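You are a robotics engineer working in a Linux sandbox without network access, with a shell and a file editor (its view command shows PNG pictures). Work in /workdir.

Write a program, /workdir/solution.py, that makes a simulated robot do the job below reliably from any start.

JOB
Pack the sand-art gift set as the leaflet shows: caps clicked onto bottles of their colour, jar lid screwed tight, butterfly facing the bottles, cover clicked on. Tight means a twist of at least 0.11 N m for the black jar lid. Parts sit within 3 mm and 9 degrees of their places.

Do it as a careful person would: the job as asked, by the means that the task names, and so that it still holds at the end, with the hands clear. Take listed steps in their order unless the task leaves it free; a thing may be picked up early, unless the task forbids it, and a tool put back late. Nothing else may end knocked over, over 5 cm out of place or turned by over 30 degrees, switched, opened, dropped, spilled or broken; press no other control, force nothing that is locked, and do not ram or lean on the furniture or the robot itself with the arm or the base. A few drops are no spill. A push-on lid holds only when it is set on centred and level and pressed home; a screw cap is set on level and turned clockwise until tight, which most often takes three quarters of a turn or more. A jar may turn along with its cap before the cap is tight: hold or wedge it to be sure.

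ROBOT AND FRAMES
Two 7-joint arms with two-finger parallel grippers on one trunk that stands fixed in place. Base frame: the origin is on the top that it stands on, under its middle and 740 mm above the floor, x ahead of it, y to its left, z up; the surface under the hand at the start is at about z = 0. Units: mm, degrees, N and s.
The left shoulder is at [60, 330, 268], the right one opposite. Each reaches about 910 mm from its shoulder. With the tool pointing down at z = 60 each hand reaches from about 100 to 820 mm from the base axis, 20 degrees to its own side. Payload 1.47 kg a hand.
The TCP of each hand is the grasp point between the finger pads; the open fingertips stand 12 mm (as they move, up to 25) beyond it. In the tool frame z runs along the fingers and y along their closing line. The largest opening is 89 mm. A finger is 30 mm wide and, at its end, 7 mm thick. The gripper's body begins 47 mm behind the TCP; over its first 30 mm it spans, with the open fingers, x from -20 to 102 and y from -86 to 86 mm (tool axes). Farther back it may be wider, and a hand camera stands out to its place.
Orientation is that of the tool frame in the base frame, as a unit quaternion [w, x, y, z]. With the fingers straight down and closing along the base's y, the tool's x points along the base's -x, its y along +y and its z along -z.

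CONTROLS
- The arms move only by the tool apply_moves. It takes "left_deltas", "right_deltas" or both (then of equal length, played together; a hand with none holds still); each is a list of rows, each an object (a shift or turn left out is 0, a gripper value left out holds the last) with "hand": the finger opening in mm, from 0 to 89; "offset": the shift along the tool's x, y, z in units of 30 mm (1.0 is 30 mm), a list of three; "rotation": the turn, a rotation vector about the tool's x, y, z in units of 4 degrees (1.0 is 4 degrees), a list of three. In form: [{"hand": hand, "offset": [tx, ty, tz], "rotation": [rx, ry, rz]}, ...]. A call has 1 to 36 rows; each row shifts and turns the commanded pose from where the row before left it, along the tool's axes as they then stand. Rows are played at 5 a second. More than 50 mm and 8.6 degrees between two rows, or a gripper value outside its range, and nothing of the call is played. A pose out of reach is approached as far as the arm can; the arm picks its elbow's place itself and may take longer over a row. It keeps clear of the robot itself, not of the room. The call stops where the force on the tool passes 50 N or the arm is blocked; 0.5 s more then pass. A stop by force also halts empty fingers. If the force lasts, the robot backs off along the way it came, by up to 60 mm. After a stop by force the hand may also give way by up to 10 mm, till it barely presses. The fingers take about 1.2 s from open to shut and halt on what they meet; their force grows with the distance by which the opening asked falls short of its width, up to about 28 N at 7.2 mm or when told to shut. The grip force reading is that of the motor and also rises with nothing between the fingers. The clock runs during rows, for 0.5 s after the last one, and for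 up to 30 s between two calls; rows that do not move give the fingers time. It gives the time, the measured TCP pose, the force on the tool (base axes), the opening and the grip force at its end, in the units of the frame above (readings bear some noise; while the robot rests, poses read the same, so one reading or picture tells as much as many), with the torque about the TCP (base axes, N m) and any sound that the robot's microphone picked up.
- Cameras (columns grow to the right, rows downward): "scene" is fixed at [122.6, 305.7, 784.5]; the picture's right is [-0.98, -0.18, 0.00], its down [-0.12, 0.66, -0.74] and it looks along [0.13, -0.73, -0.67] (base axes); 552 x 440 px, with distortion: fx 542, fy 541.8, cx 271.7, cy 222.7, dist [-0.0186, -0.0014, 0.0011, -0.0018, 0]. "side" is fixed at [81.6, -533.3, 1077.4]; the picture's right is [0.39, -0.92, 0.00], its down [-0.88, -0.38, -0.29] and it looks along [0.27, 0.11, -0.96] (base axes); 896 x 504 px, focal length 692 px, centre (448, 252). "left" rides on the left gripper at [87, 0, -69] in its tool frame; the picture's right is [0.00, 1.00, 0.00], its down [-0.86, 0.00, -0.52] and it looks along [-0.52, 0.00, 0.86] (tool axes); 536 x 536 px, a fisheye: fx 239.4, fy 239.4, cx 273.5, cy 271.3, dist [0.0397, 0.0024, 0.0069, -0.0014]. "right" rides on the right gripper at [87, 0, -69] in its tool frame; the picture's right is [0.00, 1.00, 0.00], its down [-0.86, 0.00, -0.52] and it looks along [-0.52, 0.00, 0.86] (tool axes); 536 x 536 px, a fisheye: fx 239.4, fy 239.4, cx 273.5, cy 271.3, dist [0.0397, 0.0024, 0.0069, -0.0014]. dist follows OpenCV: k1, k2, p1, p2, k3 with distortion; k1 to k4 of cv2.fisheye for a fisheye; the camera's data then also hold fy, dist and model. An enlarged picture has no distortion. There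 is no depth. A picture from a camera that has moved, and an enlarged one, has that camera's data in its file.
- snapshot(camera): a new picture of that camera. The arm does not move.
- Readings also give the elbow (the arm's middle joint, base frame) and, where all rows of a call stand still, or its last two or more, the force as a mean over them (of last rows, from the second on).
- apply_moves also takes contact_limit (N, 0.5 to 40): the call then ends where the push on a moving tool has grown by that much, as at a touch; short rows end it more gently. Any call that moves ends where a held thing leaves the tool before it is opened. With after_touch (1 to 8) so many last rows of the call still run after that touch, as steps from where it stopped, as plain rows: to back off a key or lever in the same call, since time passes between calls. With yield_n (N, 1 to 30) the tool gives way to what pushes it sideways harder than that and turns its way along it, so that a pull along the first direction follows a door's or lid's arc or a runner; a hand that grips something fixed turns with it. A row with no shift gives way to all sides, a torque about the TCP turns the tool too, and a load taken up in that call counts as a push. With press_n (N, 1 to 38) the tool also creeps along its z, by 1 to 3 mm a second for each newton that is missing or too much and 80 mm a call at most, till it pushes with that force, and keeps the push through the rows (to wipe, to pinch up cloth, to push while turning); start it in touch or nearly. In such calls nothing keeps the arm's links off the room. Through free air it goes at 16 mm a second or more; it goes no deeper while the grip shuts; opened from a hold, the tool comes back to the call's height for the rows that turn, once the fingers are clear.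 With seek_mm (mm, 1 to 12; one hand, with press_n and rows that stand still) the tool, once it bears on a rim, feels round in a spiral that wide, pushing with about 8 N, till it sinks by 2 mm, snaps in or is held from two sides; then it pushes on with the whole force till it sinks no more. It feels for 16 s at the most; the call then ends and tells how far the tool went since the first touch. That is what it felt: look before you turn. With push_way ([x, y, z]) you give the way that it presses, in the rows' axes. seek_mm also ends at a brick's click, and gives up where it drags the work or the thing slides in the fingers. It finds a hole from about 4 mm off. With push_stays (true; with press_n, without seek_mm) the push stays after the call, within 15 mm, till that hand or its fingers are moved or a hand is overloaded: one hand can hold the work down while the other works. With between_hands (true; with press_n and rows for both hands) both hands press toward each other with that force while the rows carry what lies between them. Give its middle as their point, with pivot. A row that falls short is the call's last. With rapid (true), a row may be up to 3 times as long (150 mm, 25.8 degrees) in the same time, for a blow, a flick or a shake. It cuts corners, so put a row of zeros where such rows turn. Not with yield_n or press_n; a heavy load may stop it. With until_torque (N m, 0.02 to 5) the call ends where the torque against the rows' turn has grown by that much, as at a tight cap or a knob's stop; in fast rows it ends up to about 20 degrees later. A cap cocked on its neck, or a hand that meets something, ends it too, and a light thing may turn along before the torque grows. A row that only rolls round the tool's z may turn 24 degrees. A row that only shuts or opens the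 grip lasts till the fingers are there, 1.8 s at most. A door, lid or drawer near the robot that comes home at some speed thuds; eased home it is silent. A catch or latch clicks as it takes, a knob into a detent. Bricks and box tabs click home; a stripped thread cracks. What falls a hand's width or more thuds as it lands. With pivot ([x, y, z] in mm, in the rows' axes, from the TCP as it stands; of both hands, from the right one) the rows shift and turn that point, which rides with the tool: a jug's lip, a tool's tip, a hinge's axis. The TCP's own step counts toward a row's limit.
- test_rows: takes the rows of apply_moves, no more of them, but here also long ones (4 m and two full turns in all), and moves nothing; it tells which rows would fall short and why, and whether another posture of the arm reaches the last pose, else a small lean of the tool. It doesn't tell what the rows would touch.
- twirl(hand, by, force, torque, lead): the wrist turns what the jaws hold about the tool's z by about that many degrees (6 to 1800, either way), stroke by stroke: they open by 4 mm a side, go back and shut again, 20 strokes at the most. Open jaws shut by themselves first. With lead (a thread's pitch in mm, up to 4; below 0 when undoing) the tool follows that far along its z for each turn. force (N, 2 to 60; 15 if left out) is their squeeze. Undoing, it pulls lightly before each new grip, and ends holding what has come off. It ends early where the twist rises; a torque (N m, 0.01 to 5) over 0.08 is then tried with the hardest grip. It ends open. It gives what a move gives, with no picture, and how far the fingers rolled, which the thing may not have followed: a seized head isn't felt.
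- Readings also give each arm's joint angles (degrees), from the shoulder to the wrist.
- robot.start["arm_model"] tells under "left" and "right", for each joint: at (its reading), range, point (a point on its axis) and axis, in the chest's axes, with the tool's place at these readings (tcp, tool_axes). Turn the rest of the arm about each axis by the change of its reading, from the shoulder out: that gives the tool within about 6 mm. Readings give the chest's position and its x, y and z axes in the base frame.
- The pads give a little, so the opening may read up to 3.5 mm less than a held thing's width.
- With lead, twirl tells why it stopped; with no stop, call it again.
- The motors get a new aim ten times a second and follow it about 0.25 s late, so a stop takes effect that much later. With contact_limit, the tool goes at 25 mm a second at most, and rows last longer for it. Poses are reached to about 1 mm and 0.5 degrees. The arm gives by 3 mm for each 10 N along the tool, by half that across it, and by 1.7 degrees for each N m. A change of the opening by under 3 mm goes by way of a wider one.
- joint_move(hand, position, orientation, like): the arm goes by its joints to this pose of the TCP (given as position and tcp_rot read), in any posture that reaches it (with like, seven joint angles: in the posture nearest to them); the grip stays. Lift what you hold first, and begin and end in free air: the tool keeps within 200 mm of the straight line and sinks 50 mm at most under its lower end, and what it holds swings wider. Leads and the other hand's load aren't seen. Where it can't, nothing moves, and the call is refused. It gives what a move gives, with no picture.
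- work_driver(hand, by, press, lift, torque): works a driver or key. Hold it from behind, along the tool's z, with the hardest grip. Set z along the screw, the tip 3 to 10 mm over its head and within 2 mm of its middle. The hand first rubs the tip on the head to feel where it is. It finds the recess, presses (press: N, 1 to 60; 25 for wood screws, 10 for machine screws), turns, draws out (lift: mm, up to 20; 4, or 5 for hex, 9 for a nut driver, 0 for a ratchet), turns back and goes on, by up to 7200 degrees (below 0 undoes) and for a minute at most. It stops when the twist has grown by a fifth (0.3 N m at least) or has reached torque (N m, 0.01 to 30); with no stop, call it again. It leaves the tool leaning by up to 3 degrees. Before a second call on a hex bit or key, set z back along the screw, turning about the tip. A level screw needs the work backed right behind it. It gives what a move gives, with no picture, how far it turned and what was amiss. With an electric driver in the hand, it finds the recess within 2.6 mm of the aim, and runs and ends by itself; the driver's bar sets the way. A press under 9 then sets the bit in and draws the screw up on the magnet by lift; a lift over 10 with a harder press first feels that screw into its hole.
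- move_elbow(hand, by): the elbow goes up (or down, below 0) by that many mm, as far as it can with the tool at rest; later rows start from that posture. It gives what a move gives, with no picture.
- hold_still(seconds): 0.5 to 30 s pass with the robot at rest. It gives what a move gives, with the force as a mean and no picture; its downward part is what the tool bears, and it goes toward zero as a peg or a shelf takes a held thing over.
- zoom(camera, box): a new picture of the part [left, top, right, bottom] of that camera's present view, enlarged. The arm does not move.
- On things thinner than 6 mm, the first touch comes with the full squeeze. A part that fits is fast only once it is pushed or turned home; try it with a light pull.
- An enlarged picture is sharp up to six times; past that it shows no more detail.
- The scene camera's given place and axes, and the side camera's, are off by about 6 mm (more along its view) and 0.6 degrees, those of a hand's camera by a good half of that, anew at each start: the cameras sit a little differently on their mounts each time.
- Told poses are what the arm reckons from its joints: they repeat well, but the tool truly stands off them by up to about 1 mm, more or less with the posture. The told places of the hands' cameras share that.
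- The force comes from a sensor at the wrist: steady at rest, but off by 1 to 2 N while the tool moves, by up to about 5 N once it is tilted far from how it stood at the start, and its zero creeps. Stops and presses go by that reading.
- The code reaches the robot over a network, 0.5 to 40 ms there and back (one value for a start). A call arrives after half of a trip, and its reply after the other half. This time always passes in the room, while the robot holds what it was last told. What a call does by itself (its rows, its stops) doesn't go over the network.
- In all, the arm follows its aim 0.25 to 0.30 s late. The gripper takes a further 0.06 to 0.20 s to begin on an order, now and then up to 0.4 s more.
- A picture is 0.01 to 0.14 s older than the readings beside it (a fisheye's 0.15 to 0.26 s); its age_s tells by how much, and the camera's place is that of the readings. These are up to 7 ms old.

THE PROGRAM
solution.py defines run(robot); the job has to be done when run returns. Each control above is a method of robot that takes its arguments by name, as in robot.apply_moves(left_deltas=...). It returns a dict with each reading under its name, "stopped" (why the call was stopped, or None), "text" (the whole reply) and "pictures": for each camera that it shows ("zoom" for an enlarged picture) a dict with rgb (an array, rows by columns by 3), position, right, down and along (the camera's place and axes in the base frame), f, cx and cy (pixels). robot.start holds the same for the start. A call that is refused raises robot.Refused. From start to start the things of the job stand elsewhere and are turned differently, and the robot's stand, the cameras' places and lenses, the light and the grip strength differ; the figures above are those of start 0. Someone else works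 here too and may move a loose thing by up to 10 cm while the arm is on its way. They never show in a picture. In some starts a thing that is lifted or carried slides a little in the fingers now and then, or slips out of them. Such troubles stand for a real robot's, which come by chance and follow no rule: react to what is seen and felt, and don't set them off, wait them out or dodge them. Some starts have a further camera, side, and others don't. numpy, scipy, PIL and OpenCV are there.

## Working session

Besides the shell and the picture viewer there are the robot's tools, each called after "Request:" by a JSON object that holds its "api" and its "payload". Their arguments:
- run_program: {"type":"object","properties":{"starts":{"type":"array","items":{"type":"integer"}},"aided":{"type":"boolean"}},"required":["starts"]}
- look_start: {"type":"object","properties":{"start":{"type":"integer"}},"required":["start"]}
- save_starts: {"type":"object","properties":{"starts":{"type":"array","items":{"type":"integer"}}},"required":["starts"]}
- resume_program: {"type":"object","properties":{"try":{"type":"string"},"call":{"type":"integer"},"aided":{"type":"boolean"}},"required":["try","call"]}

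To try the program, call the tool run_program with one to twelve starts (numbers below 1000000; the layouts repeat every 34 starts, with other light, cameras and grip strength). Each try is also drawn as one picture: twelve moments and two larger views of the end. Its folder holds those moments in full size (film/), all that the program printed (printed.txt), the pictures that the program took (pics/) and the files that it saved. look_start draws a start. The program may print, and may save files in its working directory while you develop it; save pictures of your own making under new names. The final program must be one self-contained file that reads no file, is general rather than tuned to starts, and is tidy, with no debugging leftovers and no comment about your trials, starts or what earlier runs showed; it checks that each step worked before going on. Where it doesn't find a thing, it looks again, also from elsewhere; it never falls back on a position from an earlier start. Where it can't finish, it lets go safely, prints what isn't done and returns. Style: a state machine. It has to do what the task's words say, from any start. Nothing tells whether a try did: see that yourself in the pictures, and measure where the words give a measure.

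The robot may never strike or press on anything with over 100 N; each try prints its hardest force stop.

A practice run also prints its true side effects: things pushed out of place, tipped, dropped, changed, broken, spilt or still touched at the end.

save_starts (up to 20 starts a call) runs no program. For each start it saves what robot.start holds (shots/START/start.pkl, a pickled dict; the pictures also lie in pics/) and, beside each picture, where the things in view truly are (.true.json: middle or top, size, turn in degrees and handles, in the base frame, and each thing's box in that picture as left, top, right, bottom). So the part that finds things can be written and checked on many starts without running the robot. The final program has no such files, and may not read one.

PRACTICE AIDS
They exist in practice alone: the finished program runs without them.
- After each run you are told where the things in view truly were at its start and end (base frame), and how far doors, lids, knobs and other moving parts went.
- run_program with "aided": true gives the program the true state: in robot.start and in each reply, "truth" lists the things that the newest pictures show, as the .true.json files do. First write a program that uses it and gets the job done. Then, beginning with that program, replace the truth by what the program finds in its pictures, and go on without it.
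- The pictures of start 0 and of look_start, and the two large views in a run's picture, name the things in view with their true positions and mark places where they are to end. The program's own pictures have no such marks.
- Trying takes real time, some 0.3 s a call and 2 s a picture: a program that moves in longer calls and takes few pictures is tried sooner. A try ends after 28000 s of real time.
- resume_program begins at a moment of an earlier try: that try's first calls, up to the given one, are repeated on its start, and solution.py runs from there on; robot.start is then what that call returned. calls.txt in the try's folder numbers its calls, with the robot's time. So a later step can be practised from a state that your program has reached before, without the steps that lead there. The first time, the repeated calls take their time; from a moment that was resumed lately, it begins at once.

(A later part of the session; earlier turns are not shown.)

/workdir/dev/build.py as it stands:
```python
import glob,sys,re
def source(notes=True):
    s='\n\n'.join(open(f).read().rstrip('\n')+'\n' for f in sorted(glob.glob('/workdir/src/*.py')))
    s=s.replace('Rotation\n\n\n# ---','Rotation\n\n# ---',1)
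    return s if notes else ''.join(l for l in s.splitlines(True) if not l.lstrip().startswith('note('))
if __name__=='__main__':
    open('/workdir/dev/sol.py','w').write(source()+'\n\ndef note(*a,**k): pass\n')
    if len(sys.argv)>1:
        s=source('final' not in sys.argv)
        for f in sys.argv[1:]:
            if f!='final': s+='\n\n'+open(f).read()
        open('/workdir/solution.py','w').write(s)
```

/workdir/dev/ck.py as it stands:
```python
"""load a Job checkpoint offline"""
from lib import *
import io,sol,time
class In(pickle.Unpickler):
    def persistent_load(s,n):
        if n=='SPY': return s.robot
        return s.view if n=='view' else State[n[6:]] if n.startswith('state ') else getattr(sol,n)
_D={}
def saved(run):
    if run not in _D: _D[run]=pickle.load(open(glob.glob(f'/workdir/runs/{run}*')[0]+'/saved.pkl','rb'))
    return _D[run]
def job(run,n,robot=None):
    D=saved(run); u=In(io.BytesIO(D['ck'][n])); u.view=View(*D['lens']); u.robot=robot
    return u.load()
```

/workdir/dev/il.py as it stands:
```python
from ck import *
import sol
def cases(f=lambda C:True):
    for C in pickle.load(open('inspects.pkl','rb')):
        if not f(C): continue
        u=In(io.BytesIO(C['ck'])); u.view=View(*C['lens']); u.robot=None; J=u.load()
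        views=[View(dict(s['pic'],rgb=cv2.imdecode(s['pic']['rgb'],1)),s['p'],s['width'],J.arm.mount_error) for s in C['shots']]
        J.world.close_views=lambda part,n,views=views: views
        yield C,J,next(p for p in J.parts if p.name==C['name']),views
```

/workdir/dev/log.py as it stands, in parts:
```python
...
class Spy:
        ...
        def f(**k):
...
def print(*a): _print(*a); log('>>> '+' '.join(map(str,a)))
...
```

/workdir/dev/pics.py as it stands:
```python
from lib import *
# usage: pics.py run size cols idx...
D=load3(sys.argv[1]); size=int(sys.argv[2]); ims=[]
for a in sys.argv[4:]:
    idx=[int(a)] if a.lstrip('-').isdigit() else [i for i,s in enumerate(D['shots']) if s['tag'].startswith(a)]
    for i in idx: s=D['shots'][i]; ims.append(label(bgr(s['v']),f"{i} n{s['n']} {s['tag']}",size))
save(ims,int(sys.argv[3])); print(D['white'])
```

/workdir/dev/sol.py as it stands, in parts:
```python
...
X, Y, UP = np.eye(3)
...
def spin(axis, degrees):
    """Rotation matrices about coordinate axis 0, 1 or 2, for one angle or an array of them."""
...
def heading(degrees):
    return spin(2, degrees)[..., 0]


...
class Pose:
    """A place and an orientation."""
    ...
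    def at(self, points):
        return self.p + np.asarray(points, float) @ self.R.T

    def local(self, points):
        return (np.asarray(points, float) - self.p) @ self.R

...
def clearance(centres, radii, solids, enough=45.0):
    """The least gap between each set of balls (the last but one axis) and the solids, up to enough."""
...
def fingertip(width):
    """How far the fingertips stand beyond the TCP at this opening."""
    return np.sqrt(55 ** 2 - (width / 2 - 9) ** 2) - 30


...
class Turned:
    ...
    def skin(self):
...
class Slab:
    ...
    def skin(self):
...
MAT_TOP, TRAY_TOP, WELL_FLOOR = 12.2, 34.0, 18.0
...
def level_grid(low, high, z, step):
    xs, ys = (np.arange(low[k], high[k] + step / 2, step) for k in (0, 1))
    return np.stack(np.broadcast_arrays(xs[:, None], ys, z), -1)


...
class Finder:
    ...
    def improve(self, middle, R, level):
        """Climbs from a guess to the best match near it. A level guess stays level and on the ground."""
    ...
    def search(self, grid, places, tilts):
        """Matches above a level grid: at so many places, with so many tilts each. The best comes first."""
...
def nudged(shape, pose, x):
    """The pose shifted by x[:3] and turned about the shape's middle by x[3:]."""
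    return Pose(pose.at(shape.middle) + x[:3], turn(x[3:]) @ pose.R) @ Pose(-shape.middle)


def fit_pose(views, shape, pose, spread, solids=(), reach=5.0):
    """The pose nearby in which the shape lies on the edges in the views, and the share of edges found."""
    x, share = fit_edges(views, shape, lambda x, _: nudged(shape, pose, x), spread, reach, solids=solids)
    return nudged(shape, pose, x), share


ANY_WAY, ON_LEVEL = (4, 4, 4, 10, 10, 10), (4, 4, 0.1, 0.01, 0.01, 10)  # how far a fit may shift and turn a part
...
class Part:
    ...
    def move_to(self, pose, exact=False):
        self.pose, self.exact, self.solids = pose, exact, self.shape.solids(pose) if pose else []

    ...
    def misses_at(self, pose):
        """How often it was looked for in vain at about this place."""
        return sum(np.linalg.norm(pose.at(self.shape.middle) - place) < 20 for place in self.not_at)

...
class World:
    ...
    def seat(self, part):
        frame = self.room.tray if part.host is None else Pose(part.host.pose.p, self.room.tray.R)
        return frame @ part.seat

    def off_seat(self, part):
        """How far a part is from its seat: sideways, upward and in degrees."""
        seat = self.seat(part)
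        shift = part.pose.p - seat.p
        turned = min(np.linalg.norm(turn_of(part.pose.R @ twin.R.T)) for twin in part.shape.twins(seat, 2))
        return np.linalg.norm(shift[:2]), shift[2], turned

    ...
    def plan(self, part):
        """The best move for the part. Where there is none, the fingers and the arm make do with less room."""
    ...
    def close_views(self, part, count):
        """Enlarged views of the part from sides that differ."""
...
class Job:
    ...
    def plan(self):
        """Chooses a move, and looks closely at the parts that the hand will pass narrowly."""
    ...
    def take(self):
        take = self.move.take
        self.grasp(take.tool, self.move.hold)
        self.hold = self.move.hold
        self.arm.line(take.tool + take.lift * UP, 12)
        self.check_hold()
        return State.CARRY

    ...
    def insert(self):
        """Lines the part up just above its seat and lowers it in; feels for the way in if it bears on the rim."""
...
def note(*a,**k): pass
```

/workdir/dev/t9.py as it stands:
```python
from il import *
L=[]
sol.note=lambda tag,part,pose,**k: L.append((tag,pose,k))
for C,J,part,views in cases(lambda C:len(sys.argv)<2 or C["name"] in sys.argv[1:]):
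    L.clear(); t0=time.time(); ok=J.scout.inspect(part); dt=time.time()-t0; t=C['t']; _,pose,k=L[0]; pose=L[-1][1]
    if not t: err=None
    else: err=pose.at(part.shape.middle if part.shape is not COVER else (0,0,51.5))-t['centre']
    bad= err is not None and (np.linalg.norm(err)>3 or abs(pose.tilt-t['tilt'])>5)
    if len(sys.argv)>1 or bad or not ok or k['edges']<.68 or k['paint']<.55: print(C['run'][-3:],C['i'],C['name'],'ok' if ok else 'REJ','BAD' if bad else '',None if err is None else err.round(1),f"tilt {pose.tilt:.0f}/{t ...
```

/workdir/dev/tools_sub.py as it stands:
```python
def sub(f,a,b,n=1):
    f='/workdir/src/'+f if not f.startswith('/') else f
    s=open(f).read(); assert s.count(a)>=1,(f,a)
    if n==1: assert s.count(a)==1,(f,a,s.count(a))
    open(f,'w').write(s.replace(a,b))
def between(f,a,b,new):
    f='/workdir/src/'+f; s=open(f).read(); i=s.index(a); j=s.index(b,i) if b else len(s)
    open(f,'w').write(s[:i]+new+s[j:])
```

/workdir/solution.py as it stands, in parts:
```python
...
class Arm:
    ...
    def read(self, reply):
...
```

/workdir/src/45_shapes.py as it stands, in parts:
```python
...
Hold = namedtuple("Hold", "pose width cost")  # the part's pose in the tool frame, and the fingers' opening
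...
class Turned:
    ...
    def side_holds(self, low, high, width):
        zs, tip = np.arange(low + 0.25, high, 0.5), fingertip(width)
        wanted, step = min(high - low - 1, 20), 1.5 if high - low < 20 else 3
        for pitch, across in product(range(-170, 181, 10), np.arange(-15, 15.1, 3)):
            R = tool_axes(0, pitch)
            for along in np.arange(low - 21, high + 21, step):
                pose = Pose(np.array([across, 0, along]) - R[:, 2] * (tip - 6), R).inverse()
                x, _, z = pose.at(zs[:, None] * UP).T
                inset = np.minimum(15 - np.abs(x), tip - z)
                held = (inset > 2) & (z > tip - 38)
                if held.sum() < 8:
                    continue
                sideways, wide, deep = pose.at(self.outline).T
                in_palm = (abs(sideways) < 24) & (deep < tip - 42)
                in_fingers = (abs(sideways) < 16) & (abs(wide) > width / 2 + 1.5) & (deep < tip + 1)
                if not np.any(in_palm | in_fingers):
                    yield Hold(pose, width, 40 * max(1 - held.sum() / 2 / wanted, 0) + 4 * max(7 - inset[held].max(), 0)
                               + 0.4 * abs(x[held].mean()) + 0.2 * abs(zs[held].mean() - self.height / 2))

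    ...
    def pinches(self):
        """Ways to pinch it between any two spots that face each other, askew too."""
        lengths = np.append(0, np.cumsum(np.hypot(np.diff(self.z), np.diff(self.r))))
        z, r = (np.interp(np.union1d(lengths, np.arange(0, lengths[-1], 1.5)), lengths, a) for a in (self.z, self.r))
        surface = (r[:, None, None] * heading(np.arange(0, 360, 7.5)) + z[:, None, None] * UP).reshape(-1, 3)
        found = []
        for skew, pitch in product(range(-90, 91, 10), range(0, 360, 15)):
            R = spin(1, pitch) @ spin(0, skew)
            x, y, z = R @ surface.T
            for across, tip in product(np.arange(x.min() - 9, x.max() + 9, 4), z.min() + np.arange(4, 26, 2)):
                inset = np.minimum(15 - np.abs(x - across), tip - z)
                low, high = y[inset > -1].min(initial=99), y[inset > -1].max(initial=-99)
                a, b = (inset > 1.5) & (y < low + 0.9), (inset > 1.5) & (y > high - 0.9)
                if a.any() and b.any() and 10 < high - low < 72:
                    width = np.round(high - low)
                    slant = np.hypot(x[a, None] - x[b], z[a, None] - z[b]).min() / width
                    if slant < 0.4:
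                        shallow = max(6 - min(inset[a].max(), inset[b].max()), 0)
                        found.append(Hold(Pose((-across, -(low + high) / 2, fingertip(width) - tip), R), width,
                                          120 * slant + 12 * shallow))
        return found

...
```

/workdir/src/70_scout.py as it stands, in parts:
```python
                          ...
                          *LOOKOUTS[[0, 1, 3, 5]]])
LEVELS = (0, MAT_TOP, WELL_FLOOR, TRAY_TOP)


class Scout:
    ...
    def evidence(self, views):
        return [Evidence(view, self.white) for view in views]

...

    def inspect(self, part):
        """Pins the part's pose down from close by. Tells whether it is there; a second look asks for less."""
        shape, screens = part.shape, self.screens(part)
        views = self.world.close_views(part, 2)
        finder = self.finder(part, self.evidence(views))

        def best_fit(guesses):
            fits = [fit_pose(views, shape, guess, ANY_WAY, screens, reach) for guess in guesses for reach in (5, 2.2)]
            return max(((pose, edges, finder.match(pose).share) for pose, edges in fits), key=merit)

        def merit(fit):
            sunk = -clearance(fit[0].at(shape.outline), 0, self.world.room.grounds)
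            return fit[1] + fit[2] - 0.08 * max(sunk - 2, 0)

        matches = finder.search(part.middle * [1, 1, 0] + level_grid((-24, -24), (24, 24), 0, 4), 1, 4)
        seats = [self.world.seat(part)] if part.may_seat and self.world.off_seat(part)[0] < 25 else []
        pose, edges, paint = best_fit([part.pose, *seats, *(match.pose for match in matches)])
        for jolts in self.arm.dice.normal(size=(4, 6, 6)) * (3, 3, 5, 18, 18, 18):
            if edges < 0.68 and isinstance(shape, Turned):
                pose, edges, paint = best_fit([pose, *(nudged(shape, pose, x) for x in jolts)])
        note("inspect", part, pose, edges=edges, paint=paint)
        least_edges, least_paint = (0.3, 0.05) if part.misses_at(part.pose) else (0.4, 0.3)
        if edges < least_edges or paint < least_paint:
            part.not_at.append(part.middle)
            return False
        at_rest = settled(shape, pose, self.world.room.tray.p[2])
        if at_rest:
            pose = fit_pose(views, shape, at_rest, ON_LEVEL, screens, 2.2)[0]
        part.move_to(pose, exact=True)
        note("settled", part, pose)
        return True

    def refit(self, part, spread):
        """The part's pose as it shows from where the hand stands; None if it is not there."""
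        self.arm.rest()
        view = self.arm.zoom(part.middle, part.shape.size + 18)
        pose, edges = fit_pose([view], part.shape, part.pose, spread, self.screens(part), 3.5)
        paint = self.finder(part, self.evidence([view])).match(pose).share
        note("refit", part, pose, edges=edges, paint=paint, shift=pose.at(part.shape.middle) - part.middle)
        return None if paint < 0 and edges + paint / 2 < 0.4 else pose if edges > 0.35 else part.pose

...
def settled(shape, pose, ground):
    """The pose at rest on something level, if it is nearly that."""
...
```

```bash
cd /workdir && python3 - <<'E'
import sys; sys.path.insert(0,'dev')
from tools_sub import *
between('70_scout.py','    def inspect(','    def refit(','''    def inspect(self, part):
        """Pins the part's pose down from close by. Tells whether it is there; a second look asks for less."""
        views = self.world.close_views(part, 2)
        pose, edges, paint = self.best_fit(part, views)
        note("inspect", part, pose, edges=edges, paint=paint)
        least_edges, least_paint = (0.3, 0.05) if part.misses_at(part.pose) else (0.4, 0.3)
        if edges < least_edges or paint < least_paint:
            part.not_at.append(part.middle)
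            return False
        at_rest = settled(part.shape, pose, self.world.room.tray.p[2])
        if at_rest:
            pose = fit_pose(views, part.shape, at_rest, ON_LEVEL, self.screens(part), 2.2)[0]
        part.move_to(pose, exact=True)
        note("settled", part, pose)
        return True

    def best_fit(self, part, views):
        """The pose near the part's last one that edges and paint bear out best, and how well each does."""
        shape, screens, finder = part.shape, self.screens(part), self.finder(part, self.evidence(views))
        hard = self.world.room.grounds + [solid for other in self.world.parts
                                          if other.packed and other is not part.host for solid in other.solids]

        def fit(guess, reach):
            pose, edges = fit_pose(views, shape, guess, ANY_WAY, screens, reach)
            sunk = -clearance(pose.at(shape.outline), 0, hard)
            return Fit(pose, edges - 0.08 * max(sunk - 2, 0), finder.match(pose).share)

        def best_of(guesses):
            return max((fit(guess, reach) for guess in guesses for reach in (5, 2.2)), key=lambda f: f.edges + f.paint)

        matches = finder.search(part.middle * [1, 1, 0] + level_grid((-24, -24), (24, 24), 0, 4), 1, 4)
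        matches += [finder.improve(match.pose.at(shape.middle), match.pose.R @ spin(0, 180), False)
                    for match in matches[:1] if 45 < match.pose.tilt < 135]
        seats = [self.world.seat(part)] if part.may_seat and self.world.off_seat(part)[0] < 25 else []
        best = best_of([part.pose, *seats, *(match.pose for match in matches)])
        for jolts in self.arm.dice.normal(size=(4, 6, 6)) * (3, 3, 5, 18, 18, 18):
            if best.edges < 0.68 and isinstance(shape, Turned):
                best = best_of([best.pose, *(nudged(shape, best.pose, jolt) for jolt in jolts)])
        return best

''')
sub('70_scout.py','''LEVELS = (0, MAT_TOP, WELL_FLOOR, TRAY_TOP)
''','''LEVELS = (0, MAT_TOP, WELL_FLOOR, TRAY_TOP)
Fit = namedtuple("Fit", "pose edges paint")
''')
E
python3 dev/build.py; cd dev; time python3 t9.py
```

```text
170 23 yellow bottle REJ BAD [-197.9  106.9   23.7] tilt 5/90 e0.29 p0.46 3.0s
170 44 green bottle ok  [ 0.1 -0.5 -0.3] tilt 0/0 e0.63 p0.92 3.2s
170 53 blue bottle ok  [ 0.5 -0.3 -0.5] tilt 0/0 e0.60 p0.85 3.3s
170 60 pink bottle ok  [-1.1 -0.2 -0.5] tilt 0/0 e0.59 p0.81 3.4s
170 127 tube ok  [ 0.9 -0.2 -0. ] tilt 0/0 e0.59 p0.81 2.7s
170 140 brush ok  [ 0.1 -1.7  0.1] tilt 0/0 e0.80 p0.53 0.5s
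170 142 card ok  [ 0.8 -0.2 -0.7] tilt 0/0 e0.50 p0.99 0.8s
170 152 cover REJ  None tilt 4/None e0.37 p0.97 0.4s
179 151 tube REJ BAD [112.5 -97.7  32.7] tilt 44/90 e0.22 p0.02 2.5s
179 176 tube REJ BAD [-77.8 449.6   0.3] tilt 94/90 e0.60 p0.07 1.9s
179 187 tube REJ BAD [ 93.9 251.7  23.2] tilt 99/90 e0.32 p0.56 2.5s
179 196 tube REJ BAD [-62.3 456.4   6.1] tilt 99/90 e0.47 p0.00 2.1s
179 205 tube REJ BAD [-78.5 449.9   0.6] tilt 95/90 e0.48 p-0.00 1.7s
179 216 tube REJ BAD [ 95.2 251.    7.1] tilt 73/90 e0.23 p0.29 2.1s
180 102 lid ok  [-0.2 -0.4 -0.4] tilt 0/0 e0.93 p0.55 0.9s
180 118 lid ok  [ 0.1 -0.1 -0.2] tilt 2/0 e0.93 p0.50 0.9s
180 145 card ok  [ 0.8  0.2 -0.9] tilt 0/0 e0.63 p0.99 0.8s
181 44 blue bottle ok  [-0.1 -0.6  0.3] tilt 0/0 e0.83 p0.54 0.7s
181 120 lid REJ BAD [ 2.  -0.7 -2.4] tilt 12/31 e0.39 p0.71 2.9s
181 149 card ok  [ 1.1 -0.9  0.1] tilt 0/0 e0.50 p0.99 0.8s
202 156 card ok  [ 0.7  0.1 -0.7] tilt 0/0 e0.50 p0.99 0.8s
real	2m5.175s
user	2m3.574s
sys	0m1.867s
```

```bash
cd /workdir && python3 - <<'E'
import sys; sys.path.insert(0,'dev')
from tools_sub import *
sub('70_scout.py','''        for jolts in self.arm.dice.normal(size=(4, 6, 6)) * (3, 3, 5, 18, 18, 18):
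            if best.edges < 0.68 and isinstance(shape, Turned):
                best = best_of([best.pose, *(nudged(shape, best.pose, jolt) for jolt in jolts)])
''','''        for lean in (25, 14):
            if best.edges < 0.68 and isinstance(shape, Turned):
                jolts = [np.append(rise * UP, lean * heading(a)) for rise in (-7, 0, 7) for a in range(0, 360, 45)]
                best = best_of([best.pose, *(nudged(shape, best.pose, jolt) for jolt in jolts)])
''')
sub('70_scout.py','''            sunk = -clearance(pose.at(shape.outline), 0, hard)''','''            sunk = -clearance(pose.at(shape.skin.points), 0, hard)''')
E
python3 dev/build.py; cd dev; time python3 t9.py lid cover card tube 'yellow bottle' | awk '/BAD|REJ|\/31|cover/'
```

```text
170 23 yellow bottle REJ BAD [-197.3  106.2   23.5] tilt 4/90 e0.30 p0.48 5.2s
170 152 cover ok  None tilt 0/None e0.67 p0.97 0.5s
179 151 tube REJ BAD [106.  -98.8  28.5] tilt 36/90 e0.00 p0.35 4.1s
179 176 tube REJ BAD [-78.2 453.8 -11.7] tilt 103/90 e0.63 p0.05 3.2s
179 187 tube ok BAD [ 83.8 248.5  36. ] tilt 8/90 e0.41 p0.37 4.3s
179 196 tube REJ BAD [-68.1 458.1  11.2] tilt 97/90 e0.44 p0.00 3.5s
179 205 tube REJ BAD [-77.  449.2  -9.6] tilt 101/90 e0.56 p-0.01 2.3s
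179 216 tube REJ BAD [ 92.4 269.6  34.8] tilt 9/90 e-0.01 p0.57 3.9s
180 155 cover ok  None tilt 0/None e0.77 p0.96 0.4s
181 120 lid ok  [-0.1 -0.8  2.1] tilt 32/31 e0.83 p0.91 2.5s
181 171 cover ok  None tilt 0/None e0.75 p0.97 0.5s
184 157 cover ok  None tilt 0/None e0.84 p0.98 0.4s
202 166 cover ok  None tilt 0/None e0.77 p0.96 0.5s
real	0m58.988s
user	0m58.533s
sys	0m0.747s
```

```bash
cd /workdir && python3 - <<'E'
import sys; sys.path.insert(0,'dev')
from tools_sub import *
sub('70_scout.py','''        least_edges, least_paint = (0.3, 0.05) if part.misses_at(part.pose) else (0.4, 0.3)
        if edges < least_edges or paint < least_paint:
''','''        slack = 0.15 if part.misses_at(part.pose) else 0
        if min(edges, paint) < 0.35 - slack or edges + paint < 1 - 2 * slack:
''')
E
python3 dev/build.py; sed -n 225,335p runs/036_start179/log.txt | grep -v -E '^    [a-oq-z][a-z ]+ \[' | cut -c1-200; grep -h -E "w6 |w7 " runs/03[3-6]*/log.txt | cut -c1-150
```

```text
    !! heard snap in apply_moves
  insert err[-0.3  0.6  0.7] tilt 0/0 short=1.35 force=[-0.6  0.1 -0.5] sounds=snap
[392 p81 t477 cpu50] CLICK blue cap
  click err[-0.   1.1  0.3] tilt 0/1 force=[-4.9 -0.9 13. ] sounds=snap
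[394 p81 t480 cpu50] RELEASE blue cap
[396 p81 t483 cpu50] CHECK blue cap
  refit err[0.3 0.2 0.3] tilt 0/0 edges=0.94 paint=0.77 shift=[1.19 0.16 0.94]
  packed err[-0.8  0.1 -0.6] tilt 0/0 
[398 p82 t484 cpu50] CHOOSE blue cap
[398 p82 t484 cpu50] INSPECT pink cap
  inspect err[0.7 0.5 0.6] tilt 0/0 edges=0.89 paint=0.92
  settled err[ 0.4  0.1 -0.3] tilt 0/0 
[406 p84 t495 cpu51] PLAN pink cap
  plan move=c382 h150 w6 p70 t70/70 r60/50 lift40/40 open16 stage0[-255.   30.    0.] doubtful=None
[406 p84 t495 cpu55] APPROACH pink cap
  refit err[ 0.5 -0.  -0.3] tilt 0/0 edges=1.00 paint=0.90 shift=[ 0.09 -0.13  0.  ]
  gone shares={'jar': 0.0, 'lid': 0.31}
[412 p86 t510 cpu56] TAKE pink cap
    !! apply_moves stopped: stopped in row 1 (right hand): the held thing left the tool; the commanded pose is now the measured one
  grasp err[6.5 4.  0.7] tilt 0/0 width=0.00 wanted=6.50 force=[-0.5  0.2  0.2]
>>> TAKE, pink cap: the fingers did not close on it
[418 p86 t518 cpu56] RECOVER pink cap
[419 p86 t520 cpu56] SURVEY pink cap
    pink cap [-237. -321.   14.] err[ 0.7 -0.2  0.8] tilt 7/0
[441 p93 t542 cpu64] CHOOSE pink cap
[441 p93 t542 cpu64] INSPECT pink cap
  inspect err[-0.3  0.4  0.6] tilt 0/0 edges=0.86 paint=0.94
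  settled err[-0.6  0.  -0.4] tilt 0/0 
[449 p95 t561 cpu65] PLAN pink cap
  plan move=c435 h35 w22 p15 t15/15 r364/5 lift40/40 open30 stage0[-120. -180.   12.] doubtful=None
[449 p95 t561 cpu67] APPROACH pink cap
  refit err[ 0.1 -0.3 -0.3] tilt 0/0 edges=0.92 paint=0.91 shift=[ 0.69 -0.36  0.02]
  gone shares={'jar': 0.69, 'lid': 0.74}
[458 p97 t576 cpu69] TAKE pink cap
  grasp err[ 1.1 -0.3 -0.3] tilt 0/0 width=21.60 wanted=22.00 force=[-0.4  0.5  0.6]
[465 p97 t585 cpu69] CARRY pink cap
    !! joint_move stopped: stopped (right hand): the held thing left the tool; the commanded pose is now the measured one
>>> CARRY, pink cap: the arm met something on its way
[466 p97 t588 cpu71] RECOVER pink cap
[467 p97 t591 cpu71] SURVEY pink cap
    pink cap [-267. -306.   12.] err[-0.7 -0.5 -0.6] tilt 0/0
[493 p104 t619 cpu82] CHOOSE pink cap
[493 p104 t619 cpu82] INSPECT pink cap
  inspect err[ 0.2  0.  -0. ] tilt 0/0 edges=0.90 paint=0.93
  settled err[ 0.1 -0.1 -0.5] tilt 0/0 
[499 p106 t635 cpu84] PLAN pink cap
  plan move=c165 h37 w22 p40 t40/40 r51/22 lift40/50 open32 stage0[-120. -180.   12.] doubtful=None
[499 p106 t635 cpu85] APPROACH pink cap
  refit err[-0.9 -0.7 -0.5] tilt 0/0 edges=0.82 paint=0.88 shift=[-0.98 -0.58  0.07]
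  gone shares={'jar': 0.0, 'lid': 0.0}
[505 p108 t646 cpu86] TAKE pink cap
  grasp err[-0.9 -1.7 -0.5] tilt 0/0 width=21.60 wanted=22 force=[-0.4  0.3  0.1]
[512 p108 t655 cpu86] CARRY pink cap
  in hand err[ 0.1 -2.5  0.2] tilt 0/0 unmoved=0.72 share=0.81 x=[-0.67  0.22  0.   -7.45 -0.01]
[515 p109 t658 cpu86] SET_DOWN pink cap
[518 p109 t665 cpu86] RELEASE pink cap
[520 p109 t668 cpu86] CHOOSE pink cap
[520 p109 t668 cpu86] INSPECT pink cap
  inspect err[ 0.4 -0.6  0.2] tilt 0/0 edges=0.89 paint=0.95
  settled err[ 0.3 -0.7 -0.2] tilt 0/0 
[526 p111 t674 cpu87] PLAN pink cap
  plan move=c54 h19 w22 p10 t10/10 r15/11 lift40/40 open32 seat doubtful=None
[526 p111 t674 cpu88] APPROACH pink cap
  refit err[ 0.3 -0.3 -0.2] tilt 0/0 edges=0.97 paint=0.90 shift=[ 0.01  0.4  -0.01]
  gone shares={'jar': 0.44, 'lid': 0.94, 'funnel': 0.91, 'brush': 0.0}
[532 p113 t682 cpu88] TAKE pink cap
  grasp err[ 0.3 -0.3 -0.2] tilt 0/1 width=22.00 wanted=22 force=[-0.5  0.5 -0.1]
[539 p113 t691 cpu88] CARRY pink cap
  in hand err[0.3 0.7 0.9] tilt 0/1 unmoved=0.92 share=0.92 x=[ 0.28  0.15 -0.07 -0.39 -0.11]
[542 p114 t693 cpu88] INSERT pink cap
  in hand err[0.1 0.1 0.6] tilt 0/1 unmoved=0.91 share=0.91 x=[ 0.11  0.27 -0.09 -0.67 -0.12]
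  seat share=0.90 x=[1.62 1.46]
    !! heard snap in apply_moves
  insert err[0.2 0.5 0.4] tilt 0/1 short=1.05 force=[-0.6 -0.1  0.2] sounds=snap
[551 p115 t703 cpu89] CLICK pink cap
  click err[ 0.3 -0.3  0.1] tilt 0/2 force=[-5.1 -1.1 12.8] sounds=snap
[553 p115 t705 cpu89] RELEASE pink cap
[555 p115 t708 cpu89] CHECK pink cap
  refit err[ 0.4 -0.2  0.6] tilt 0/0 edges=0.93 paint=0.69 shift=[1.23 0.78 1.25]
  packed err[-0.8 -0.9 -0.6] tilt 0/0 
[557 p116 t709 cpu89] CHOOSE pink cap
[557 p116 t709 cpu89] INSPECT jar
  inspect err[ 0.3 -0.1  0.5] tilt 1/0 edges=0.77 paint=0.69
  settled err[ 0.2 -0.2  0.1] tilt 0/0 
[565 p118 t719 cpu90] PLAN jar
  plan move=c81 h2 w38 p30 t30/30 r48/6 lift50/50 open48 stage0[-120. -180.   12.] doubtful=None
[565 p118 t719 cpu99] APPROACH jar
  refit err[-0.4  0.1  0.2] tilt 0/0 edges=0.75 paint=0.78 shift=[-0.56  0.28  0.09]
  gone shares={'lid': 0.0, 'brush': 0.0}
[571 p120 t734 cpu99] TAKE jar
  grasp err[-0.4  0.1  0.2] tilt 0/0 width=37.60 wanted=38 force=[-0.3  0.6  0.4]
[578 p120 t744 cpu99] CARRY jar
  in hand err[-0.6 -0.6  0.2] tilt 0/0 unmoved=0.98 share=0.98 x=[ 0.83  0.42 -0.01 -0.04 -0.02]
[581 p121 t746 cpu99] SET_DOWN jar
[584 p121 t751 cpu99] RELEASE jar
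[586 p121 t754 cpu99] CHOOSE jar
[586 p121 t754 cpu99] INSPECT jar
  plan move=c125 h63 w6 p30 t24/30 r19/13 lift40/40 open16 stage0[  45. -180.   12.] doubtful=jar
  plan move=c124 h63 w6 p30 t24/30 r19/13 lift40/40 open16 stage0[  45. -180.   12.] doubtful=None
  plan move=c357 h60 w6 p70 t70/70 r127/50 lift40/40 open16 stage0[-255.   29.    0.] doubtful=None
  plan move=c458 h54 w6 p20 t20/20 r372/4 lift40/40 open16 stage0[-119. -180.   12.] doubtful=None
  plan move=c115 h38 w6 p40 t40/40 r26/8 lift40/40 open16 stage0[ -60. -195.   12.] doubtful=jar
  plan move=c115 h38 w6 p40 t40/40 r26/8 lift40/40 open16 stage0[ -60. -195.   12.] doubtful=None
  plan move=c116 h38 w6 p40 t40/40 r24/8 lift70/40 open16 stage0[ -60. -195.   12.] doubtful=jar
  plan move=c116 h38 w6 p40 t40/40 r24/8 lift70/40 open16 stage0[ -60. -195.   12.] doubtful=brush
  plan move=c115 h38 w6 p40 t40/40 r24/8 lift70/40 open16 stage0[ -60. -195.   12.] doubtful=None
  plan move=c140 h39 w6 p30 t30/30 r68/6 lift40/40 open16 stage0[ -60. -195.   12.] doubtful=None
  plan move=c128 h38 w6 p40 t40/40 r43/8 lift40/40 open16 stage0[ -60. -195.   12.] doubtful=jar
  plan move=c130 h38 w6 p40 t40/40 r43/8 lift40/40 open16 stage0[ -60. -195.   12.] doubtful=None
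  plan move=c144 h38 w6 p40 t40/40 r46/23 lift40/40 open16 stage0[ -60. -195.   12.] doubtful=None
  plan move=c144 h38 w6 p40 t40/40 r47/23 lift40/40 open16 stage0[ -60. -195.   12.] doubtful=None
  plan move=c141 h38 w6 p40 t40/40 r59/8 lift40/40 open16 stage0[ -60. -195.   12.] doubtful=jar
  plan move=c141 h38 w6 p40 t40/40 r59/8 lift40/40 open16 stage0[ -60. -195.   12.] doubtful=None
  plan move=c149 h38 w6 p40 t40/40 r52/23 lift40/40 open16 stage0[ -60. -195.   12.] doubtful=None
  plan move=c87 h42 w6 p20 t20/20 r20/7 lift50/40 open16 stage0[-165. -135.   12.] doubtful=funnel
  plan move=c85 h42 w6 p20 t20/20 r20/7 lift50/40 open16 stage0[-165. -135.   12.] doubtful=None
  plan move=c280 h54 w6 p20 t20/20 r198/7 lift40/40 open16 stage0[-150. -150.   12.] doubtful=None
  plan move=c382 h150 w6 p70 t70/70 r60/50 lift40/40 open16 stage0[-255.   30.    0.] doubtful=None
  plan move=c338 h153 w6 p30 t30/30 r144/16 lift40/40 open12 stage0[ -60. -195.   12.] doubtful=None
```

```bash
cd /workdir/dev; cat > t12.py <<'E'
from ck import *
for n in (412,458,505):
    J=job('036_start179',n); m=J.move; h=m.hold; tip=fingertip(h.width)
    print(n,J.state,h.width,h.cost,'axis in tool',h.pose.axis,'q',m.take.posture, 'tray',J.world.room.tray.local(J.part.pose.p))
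    for z in (0,4,8,13,16,20,25):
        x,y,zz=h.pose.at((0,0,z)); print('   z',z,'x %.1f inset_x %.1f inset_tip %.1f'%(x,15-abs(x),tip-zz))
E
python3 t12.py; python3 pics.py 036_start179 440 3 84 85 95 96 106 107
```

```text
412 State.TAKE 6.5 150.28942775589238 axis in tool [ 0.94  0.   -0.34] q [ 58.85   5.08 -40.63 166.4  -47.23  73.93 170.  ] tray [-227.96 -317.78    0.34]
   z 0 x -29.1 inset_x -14.1 inset_tip -4.6
   z 4 x -25.4 inset_x -10.4 inset_tip -3.2
   z 8 x -21.6 inset_x -6.6 inset_tip -1.9
   z 13 x -16.9 inset_x -1.9 inset_tip -0.2
   z 16 x -14.1 inset_x 0.9 inset_tip 0.9
   z 20 x -10.3 inset_x 4.7 inset_tip 2.2
   z 25 x -5.6 inset_x 9.4 inset_tip 3.9
458 State.TAKE 22.0 35.0460651168987 axis in tool [-0.26  0.   -0.97] q [-17.2  -16.72   1.26 167.21 149.81 -29.08 102.  ] tray [-238.36 -321.07    0.29]
   z 0 x -13.0 inset_x 2.0 inset_tip -8.7
   z 4 x -14.0 inset_x 1.0 inset_tip -4.9
   z 8 x -15.1 inset_x -0.1 inset_tip -1.0
   z 13 x -16.4 inset_x -1.4 inset_tip 3.8
   z 16 x -17.2 inset_x -2.2 inset_tip 6.7
   z 20 x -18.2 inset_x -3.2 inset_tip 10.6
   z 25 x -19.5 inset_x -4.5 inset_tip 15.4
505 State.TAKE 22 37.07726807026603 axis in tool [-0.64  0.   -0.77] q [-23.98 -29.32  14.27 176.58 -28.86  60.35 -34.  ] tray [-267.34 -305.42    0.15]
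   z 0 x 12.9 inset_x 2.1 inset_tip -4.7
   z 4 x 10.3 inset_x 4.7 inset_tip -1.6
   z 8 x 7.8 inset_x 7.2 inset_tip 1.4
   z 13 x 4.5 inset_x 10.5 inset_tip 5.2
   z 16 x 2.6 inset_x 12.4 inset_tip 7.5
   z 20 x 0.0 inset_x 15.0 inset_tip 10.6
   z 25 x -3.2 inset_x 11.8 inset_tip 14.4
[122.19 125.51 121.19]
```

View /workdir/view/a.png

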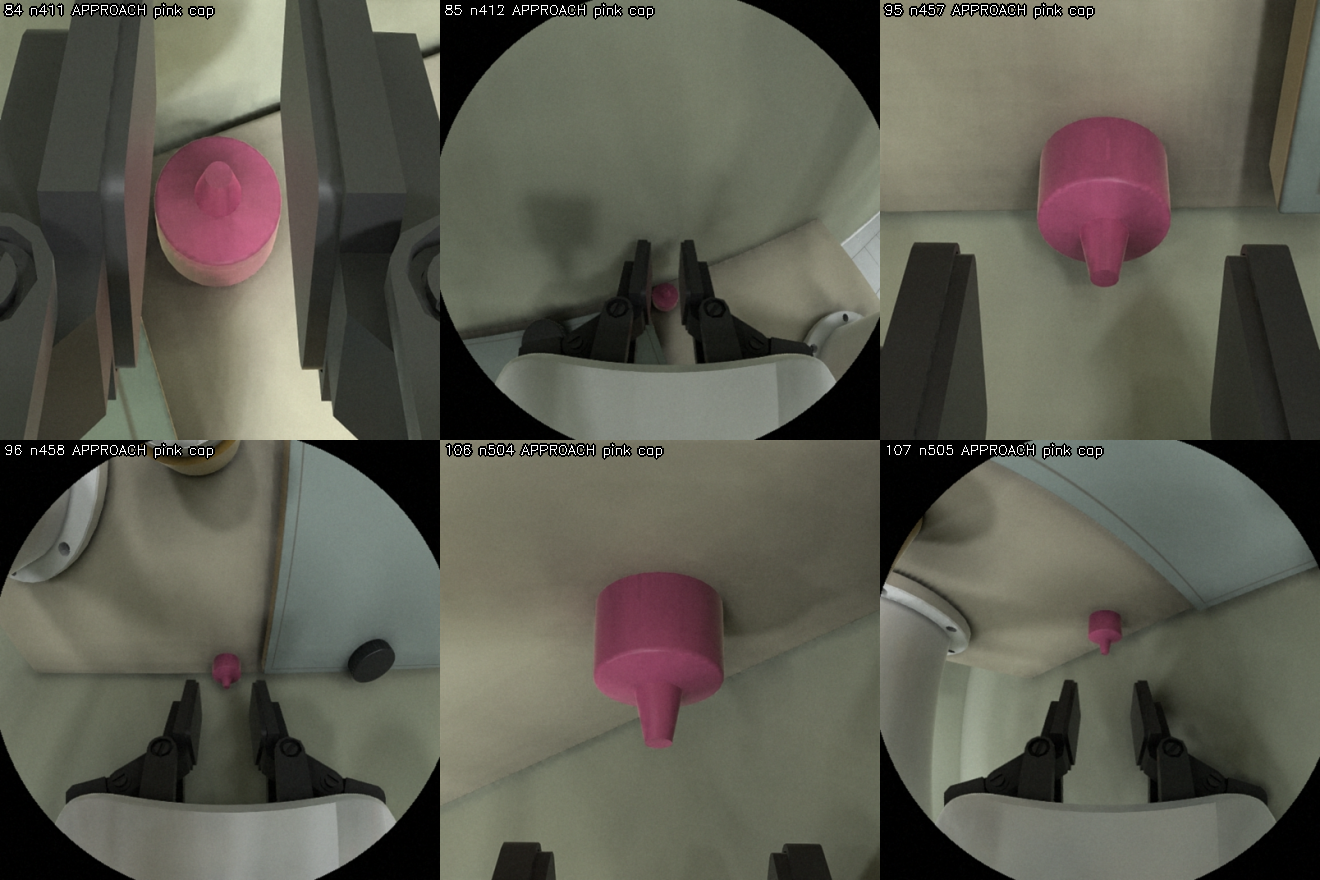

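```bash
cd /workdir && cat dev/p3.py && python3 - <<'E'
import sys; sys.path.insert(0,'dev')
from tools_sub import *
sub('45_shapes.py','''                if held.sum() < 8:
                    continue''','''                if held.sum() < 8 or inset[held].max() * width < 36:
                    continue''')
sub('45_shapes.py','''                    if slant < 0.4:
                        shallow = max(6 - min(inset[a].max(), inset[b].max()), 0)
                        found.append(Hold(Pose((-across, -(low + high) / 2, fingertip(width) - tip), R), width,
                                          120 * slant + 12 * shallow))''','''                    depth = min(inset[(inset > -1) & (abs(y - side) < 0.3)].max() for side in (low, high))
                    if slant < 0.4:
                        found.append(Hold(Pose((-across, -(low + high) / 2, fingertip(width) - tip), R), width,
                                          120 * slant + 4 * max(6 - depth, 0) ** 2))''')
E
python3 dev/build.py; cd dev; cat > t13.py <<'E'
from ck import *
def show(J):
    t0=time.time(); m=J.world.plan(J.part)
    if m is None: print('  none',time.time()-t0); return
    h=m.hold; tip=fingertip(h.width); print(f"  c{m.cost:.0f} h{h.cost:.0f} w{h.width} axis{h.pose.axis} r{m.take.cost:.0f}/{m.put.cost:.0f} margin {J.arm.self_margin} q{m.take.posture.round()} {time.time()-t0:.0f}s")
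    print('    ',[f'{z}:{15-abs(h.pose.at((0,0,z))[0]):.0f}/{tip-h.pose.at((0,0,z))[2]:.0f}' for z in np.linspace(0,J.part.shape.height,7).round()])
for run,n in (('036_start179',406),('036_start179',449),('036_start179',499)):
    J=job(run,n); print(n,J.part.name,J.state); show(J)
E
python3 t13.py; grep -h "plan move" ../runs/036*/log.txt | awk '{split($2,a,"=c"); if (a[2]>250) print}' | cut -c1-120;  grep -B3 -E "plan move=c[3-7][0-9][0-9]" ../runs/036*/log.txt | grep PLAN
```

```text
from lib import *
import time,sol,glob,os
from truth import truth
from fake import Fake
def key(n):
    w=n.split(); return w[0]+' '+w[-1] if w[-1] in('bottle','cap') else 'card' if 'card' in n else w[-1]
KNOWN=pickle.load(open('/workdir/dev/tilted.pkl','rb')) if os.path.exists('/workdir/dev/tilted.pkl') else {}
def true_pose(t,shape,tray,rng):
    c=np.array(t['centre'],float)
    if t['tilt']<3: return Pose([c[0],c[1],12.2 if c[2]-shape.height/2>6 else 0])
    away=0 if c[0]>tray.p[0] else 180
    if t['tilt']==90: yaw=min((t['yaw']+90,t['yaw']-90),key=lambda y:abs((y-away+180)%360-180))
    elif t['tilt']<40: yaw=away
    else: yaw=away+rng.uniform(-60,60)
    return resting(shape,c*[1,1,0],spin(2,yaw)@spin(1,t['tilt']))
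def make(i,rng):
    T=truth(i); c=np.array(T['butterfly card pack']['centre']); tray=Pose([c[0]+145,c[1]-257.5,0]); room=Room(tray)
    parts=gift_set(); rb=Fake(i,vars(sol)); rb.set('left',np.array([-45,-10,0,110,0,80,-135.])); rb.start=dict(rb.st)
    L,R=Arm(rb,'left'),Arm(rb,'right')
    for n,t in T.items():
        for p in parts:
            if p.name==key(n): p.move_to(Pose(*KNOWN[i,p.name]) if (i,p.name) in KNOWN else true_pose(t,p.shape,tray,rng))
    parts[-1].move_to(tray@Pose((5,246,12.2),spin(2,90*(i in(0,8,12,30)))))
    return World(room,parts,R,L),rb
def desc(m):
    return f"c{m.cost:.0f} h{m.hold.cost:.0f} w{m.hold.width:.0f} p{angle_between(m.hold.pose.axis,-UP):.0f} t{angle_between(m.take.tool.axis,-UP):.0f}/{angle_between(m.put.tool.axis,-UP):.0f} r{m.take.cost:.0f}/{m.put.cost:.0f}"
def put_arm(W,rb,q,width=None):
    rb.set('right',q)
    if width is not None: rb.st['right_gripper_width']=width
    W.arm.read(rb.st); W.arm.aim=W.arm.pose
STAT=[]
def go(W,rb,what,q,carried=None,hold=None):
    t=time.time(); sp=W.space(carried,hold)
    try: r=sp.route(W.arm.q,q,W.room.tray.at((-80,20,260)))
    except Trouble: print('   NO ROUTE',what,W.arm.q.round(),q.round()); put_arm(W,rb,q); return
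    P=np.vstack([W.arm.q,*r]); L=joint_distance(P[1:],P[:-1]).sum(); t=time.time()-t
    Q=np.vstack([np.linspace(a,b,40) for a,b in zip(P,P[1:])]); far=np.minimum(np.abs(Q-P[0]).max(1),np.abs(Q-P[-1]).max(1))>30
    g=sp.gaps(Q[far])[1].min() if far.any() else 45
    if t>4 or L>330 or g<25 or Q[:,5].min()<15: print(f'   route {what}: t{t:.1f} len{L:.0f} hops{len(r)} berth{g:.0f} q6min{Q[:,5].min():.0f}')
    put_arm(W,rb,q)
if __name__=='__main__':
  for i in map(int,sys.argv[1:]):
    rng=np.random.default_rng(i); W,rb=make(i,rng); t00=time.time(); W.unknown=[]
    W.look_from=lambda target,eyes,costs: go(W,rb,'look '+p.name,W.viewpoint(target,eyes,costs))
    W.arm.zoom=lambda *a: namedtuple('V','pose')(camera_on(W.arm.pose,np.zeros(6)))
    put_arm(W,rb,READY*1.+[0,0,0,-20,0,0,0],0)
    for p in W.parts:
        for k in range(5):
            if not p.pose: print(i,p.name,'unknown'); break
            try: W.close_views(p,2)
            except Trouble as e: print(i,p.name,e)
            t0=time.time(); rel=(p.middle-W.room.tray.p).round(); m=W.plan(p)
            if not m: print(i,p.name,rel,round(p.pose.tilt),'FAIL',round(time.time()-t0,1)); break
            if m.cost>130 or not m.seats or p.pose.tilt>3 or time.time()-t0>10: print(i,p.name,rel,round(p.pose.tilt),'direct' if m.seats else f'stage {m.put.part.tilt:.0f} {(m.put.part.p-W.room.tray.p).round()[:2]}',desc(m),f'o{m.take.opening-m.hold.width:.0f}',round(time.time()-t0,1),m.take.posture.round() if m.take.cost>80 else '',m.put.posture.round() if m.put.cost>80 else '')
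            put_arm(W,rb,W.arm.q,m.take.opening); go(W,rb,'approach '+p.name,m.take.posture)
            put_arm(W,rb,W.arm.q,m.hold.width); go(W,rb,'carry '+p.name,m.put.posture,p,m.hold); put_arm(W,rb,W.arm.q,m.put.opening)
            if m.seats: break
            p.staged=True; p.move_to(m.put.part if m.put.part.tilt>45 else Pose([*m.put.part.p[:2],W.room.floor(m.put.part.p)]))
        p.move_to(W.seat(p)); p.packed=True
    print(i,'time',round(time.time()-t00),flush=True)
406 pink cap State.APPROACH
  c540 h141 w6.5 axis[-0.34  0.   -0.94] r370/8 margin 5.0 q[ -9. -14.   2. 166. 143. -33. 122.] 5s
     ['0.0:13/-17', '4.0:14/-13', '8.0:14/-9', '12.0:13/-5', '17.0:11/-1', '21.0:10/3', '25.0:8/7']
449 pink cap State.APPROACH
  c509 h109 w22.0 axis[-0.26  0.   -0.97] r364/5 margin 5.0 q[-17. -17.   1. 167. 150. -29. 102.] 2s
     ['0.0:2/-9', '4.0:1/-5', '8.0:-0/-1', '12.0:-1/3', '17.0:-2/8', '21.0:-3/12', '25.0:-4/15']
499 pink cap State.APPROACH
  c165 h37 w22 axis[-0.64  0.   -0.77] r51/22 margin 5.0 q[-24. -29.  14. 177. -29.  60. -34.] 2s
     ['0.0:2/-5', '4.0:5/-2', '8.0:7/1', '12.0:10/4', '17.0:13/8', '21.0:14/11', '25.0:12/14']
  plan move=c382 h150 w6 p70 t70/70 r60/50 lift40/40 open16 stage0[-255.   30.    0.] doubtful=None
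  plan move=c435 h35 w22 p15 t15/15 r364/5 lift40/40 open30 stage0[-120. -180.   12.] doubtful=None
  plan move=c421 h45 w16 p95 t18/5 r351/9 lift40/40 open24 stage90[  39. -206.   23.] doubtful=None
  plan move=c513 h40 w40 p10 t10/10 r454/8 lift50/50 open50 seat doubtful=None
  plan move=c338 h153 w6 p30 t30/30 r144/16 lift40/40 open12 stage0[ -60. -195.   12.] doubtful=None
../runs/036_start179/log.txt-[406 p84 t495 cpu51] PLAN pink cap
../runs/036_start179/log.txt-[449 p95 t561 cpu65] PLAN pink cap
../runs/036_start181/log.txt-[425 p91 t558 cpu82] PLAN blue cap
../runs/036_start181/log.txt-[600 p122 t790 cpu116] PLAN lid
../runs/036_start184/log.txt-[427 p88 t523 cpu59] PLAN blue cap
```

```bash
cd /workdir && sed -i 's/the arm met something on its way/the arm was stopped on its way/' src/30_motion.py && grep -B9 -A14 "no longer there" runs/036_start202/log.txt | cut -c1-170; grep -c "" runs/036*/printed.txt; cat runs/036*/printed.txt | head -40
```

```text
  packed err[-1.4 -1.7 -0.2] tilt 0/0 
[652 p122 t854 cpu98] CHOOSE lid
[652 p122 t854 cpu98] INSPECT funnel
  inspect err[ 0.8  0.2 -0.1] tilt 0/0 edges=0.89 paint=0.83
  settled err[ 0.7  0.1 -0. ] tilt 0/0 
[659 p124 t861 cpu100] PLAN funnel
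  plan move=c21 h4 w40 p0 t0/0 r10/7 lift50/50 open50 seat doubtful=None
[659 p124 t861 cpu100] APPROACH funnel
  refit err[ 56.9 -22.2   8. ] tilt 0/67 edges=0.18 paint=-0.91 shift=[-2.79  0.69 -0.  ]
>>> APPROACH, funnel: no longer there
[663 p125 t866 cpu101] RECOVER funnel
[664 p125 t869 cpu101] SURVEY funnel
    funnel [-187.  102.   26.] err[-0.2 -0.3 -0.1] tilt 68/67
    tube [-232. -116.   34.] err[ 0.1 -0.1 -0.2] tilt 0/0
    brush [-145.  -12.   47.] err[0.4 0.2 0. ] tilt 0/0
    card [-146.  259.   51.] err[-0.3  1.6 -0.5] tilt 0/0
    cover [  5. 247. 106.]
[686 p132 t894 cpu104] CHOOSE funnel
[686 p132 t894 cpu104] INSPECT funnel
  inspect err[ 0.3 -0.2 -0.2] tilt 67/67 edges=0.81 paint=0.87
  settled err[ 0.2 -0.3  0.1] tilt 68/67 
[694 p134 t908 cpu106] PLAN funnel
  plan move=c88 h4 w40 p40 t30/40 r21/11 lift40/50 open50 seat doubtful=card
  inspect card err[ 0.8  0.2 -0.9] tilt 0/0 edges=0.52 paint=0.99
runs/036_start170/printed.txt:2
runs/036_start179/printed.txt:12
runs/036_start180/printed.txt:1
runs/036_start181/printed.txt:1
runs/036_start184/printed.txt:1
runs/036_start202/printed.txt:2
INSPECT, yellow bottle: not where it was seen
The gift set is packed.
The green bottle has slid in the fingers.
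TAKE, pink cap: the fingers did not close on it
CARRY, pink cap: the arm met something on its way
INSPECT, tube: not where it was seen
INSPECT, tube: not where it was seen
INSPECT, tube: not where it was seen
PLAN, tube: no way to take it
INSPECT, tube: not where it was seen
INSPECT, tube: not where it was seen
PLAN, tube: no way to take it
APPROACH, tube: no longer there
Not done: tube, brush, card, cover
The gift set is packed.
The gift set is packed.
The gift set is packed.
APPROACH, funnel: no longer there
The gift set is packed.
```

```bash
cd /workdir && python3 dev/build.py dev/log.py && python3 -c "import ast;ast.parse(open('solution.py').read())"
```

```text
(no output)
```

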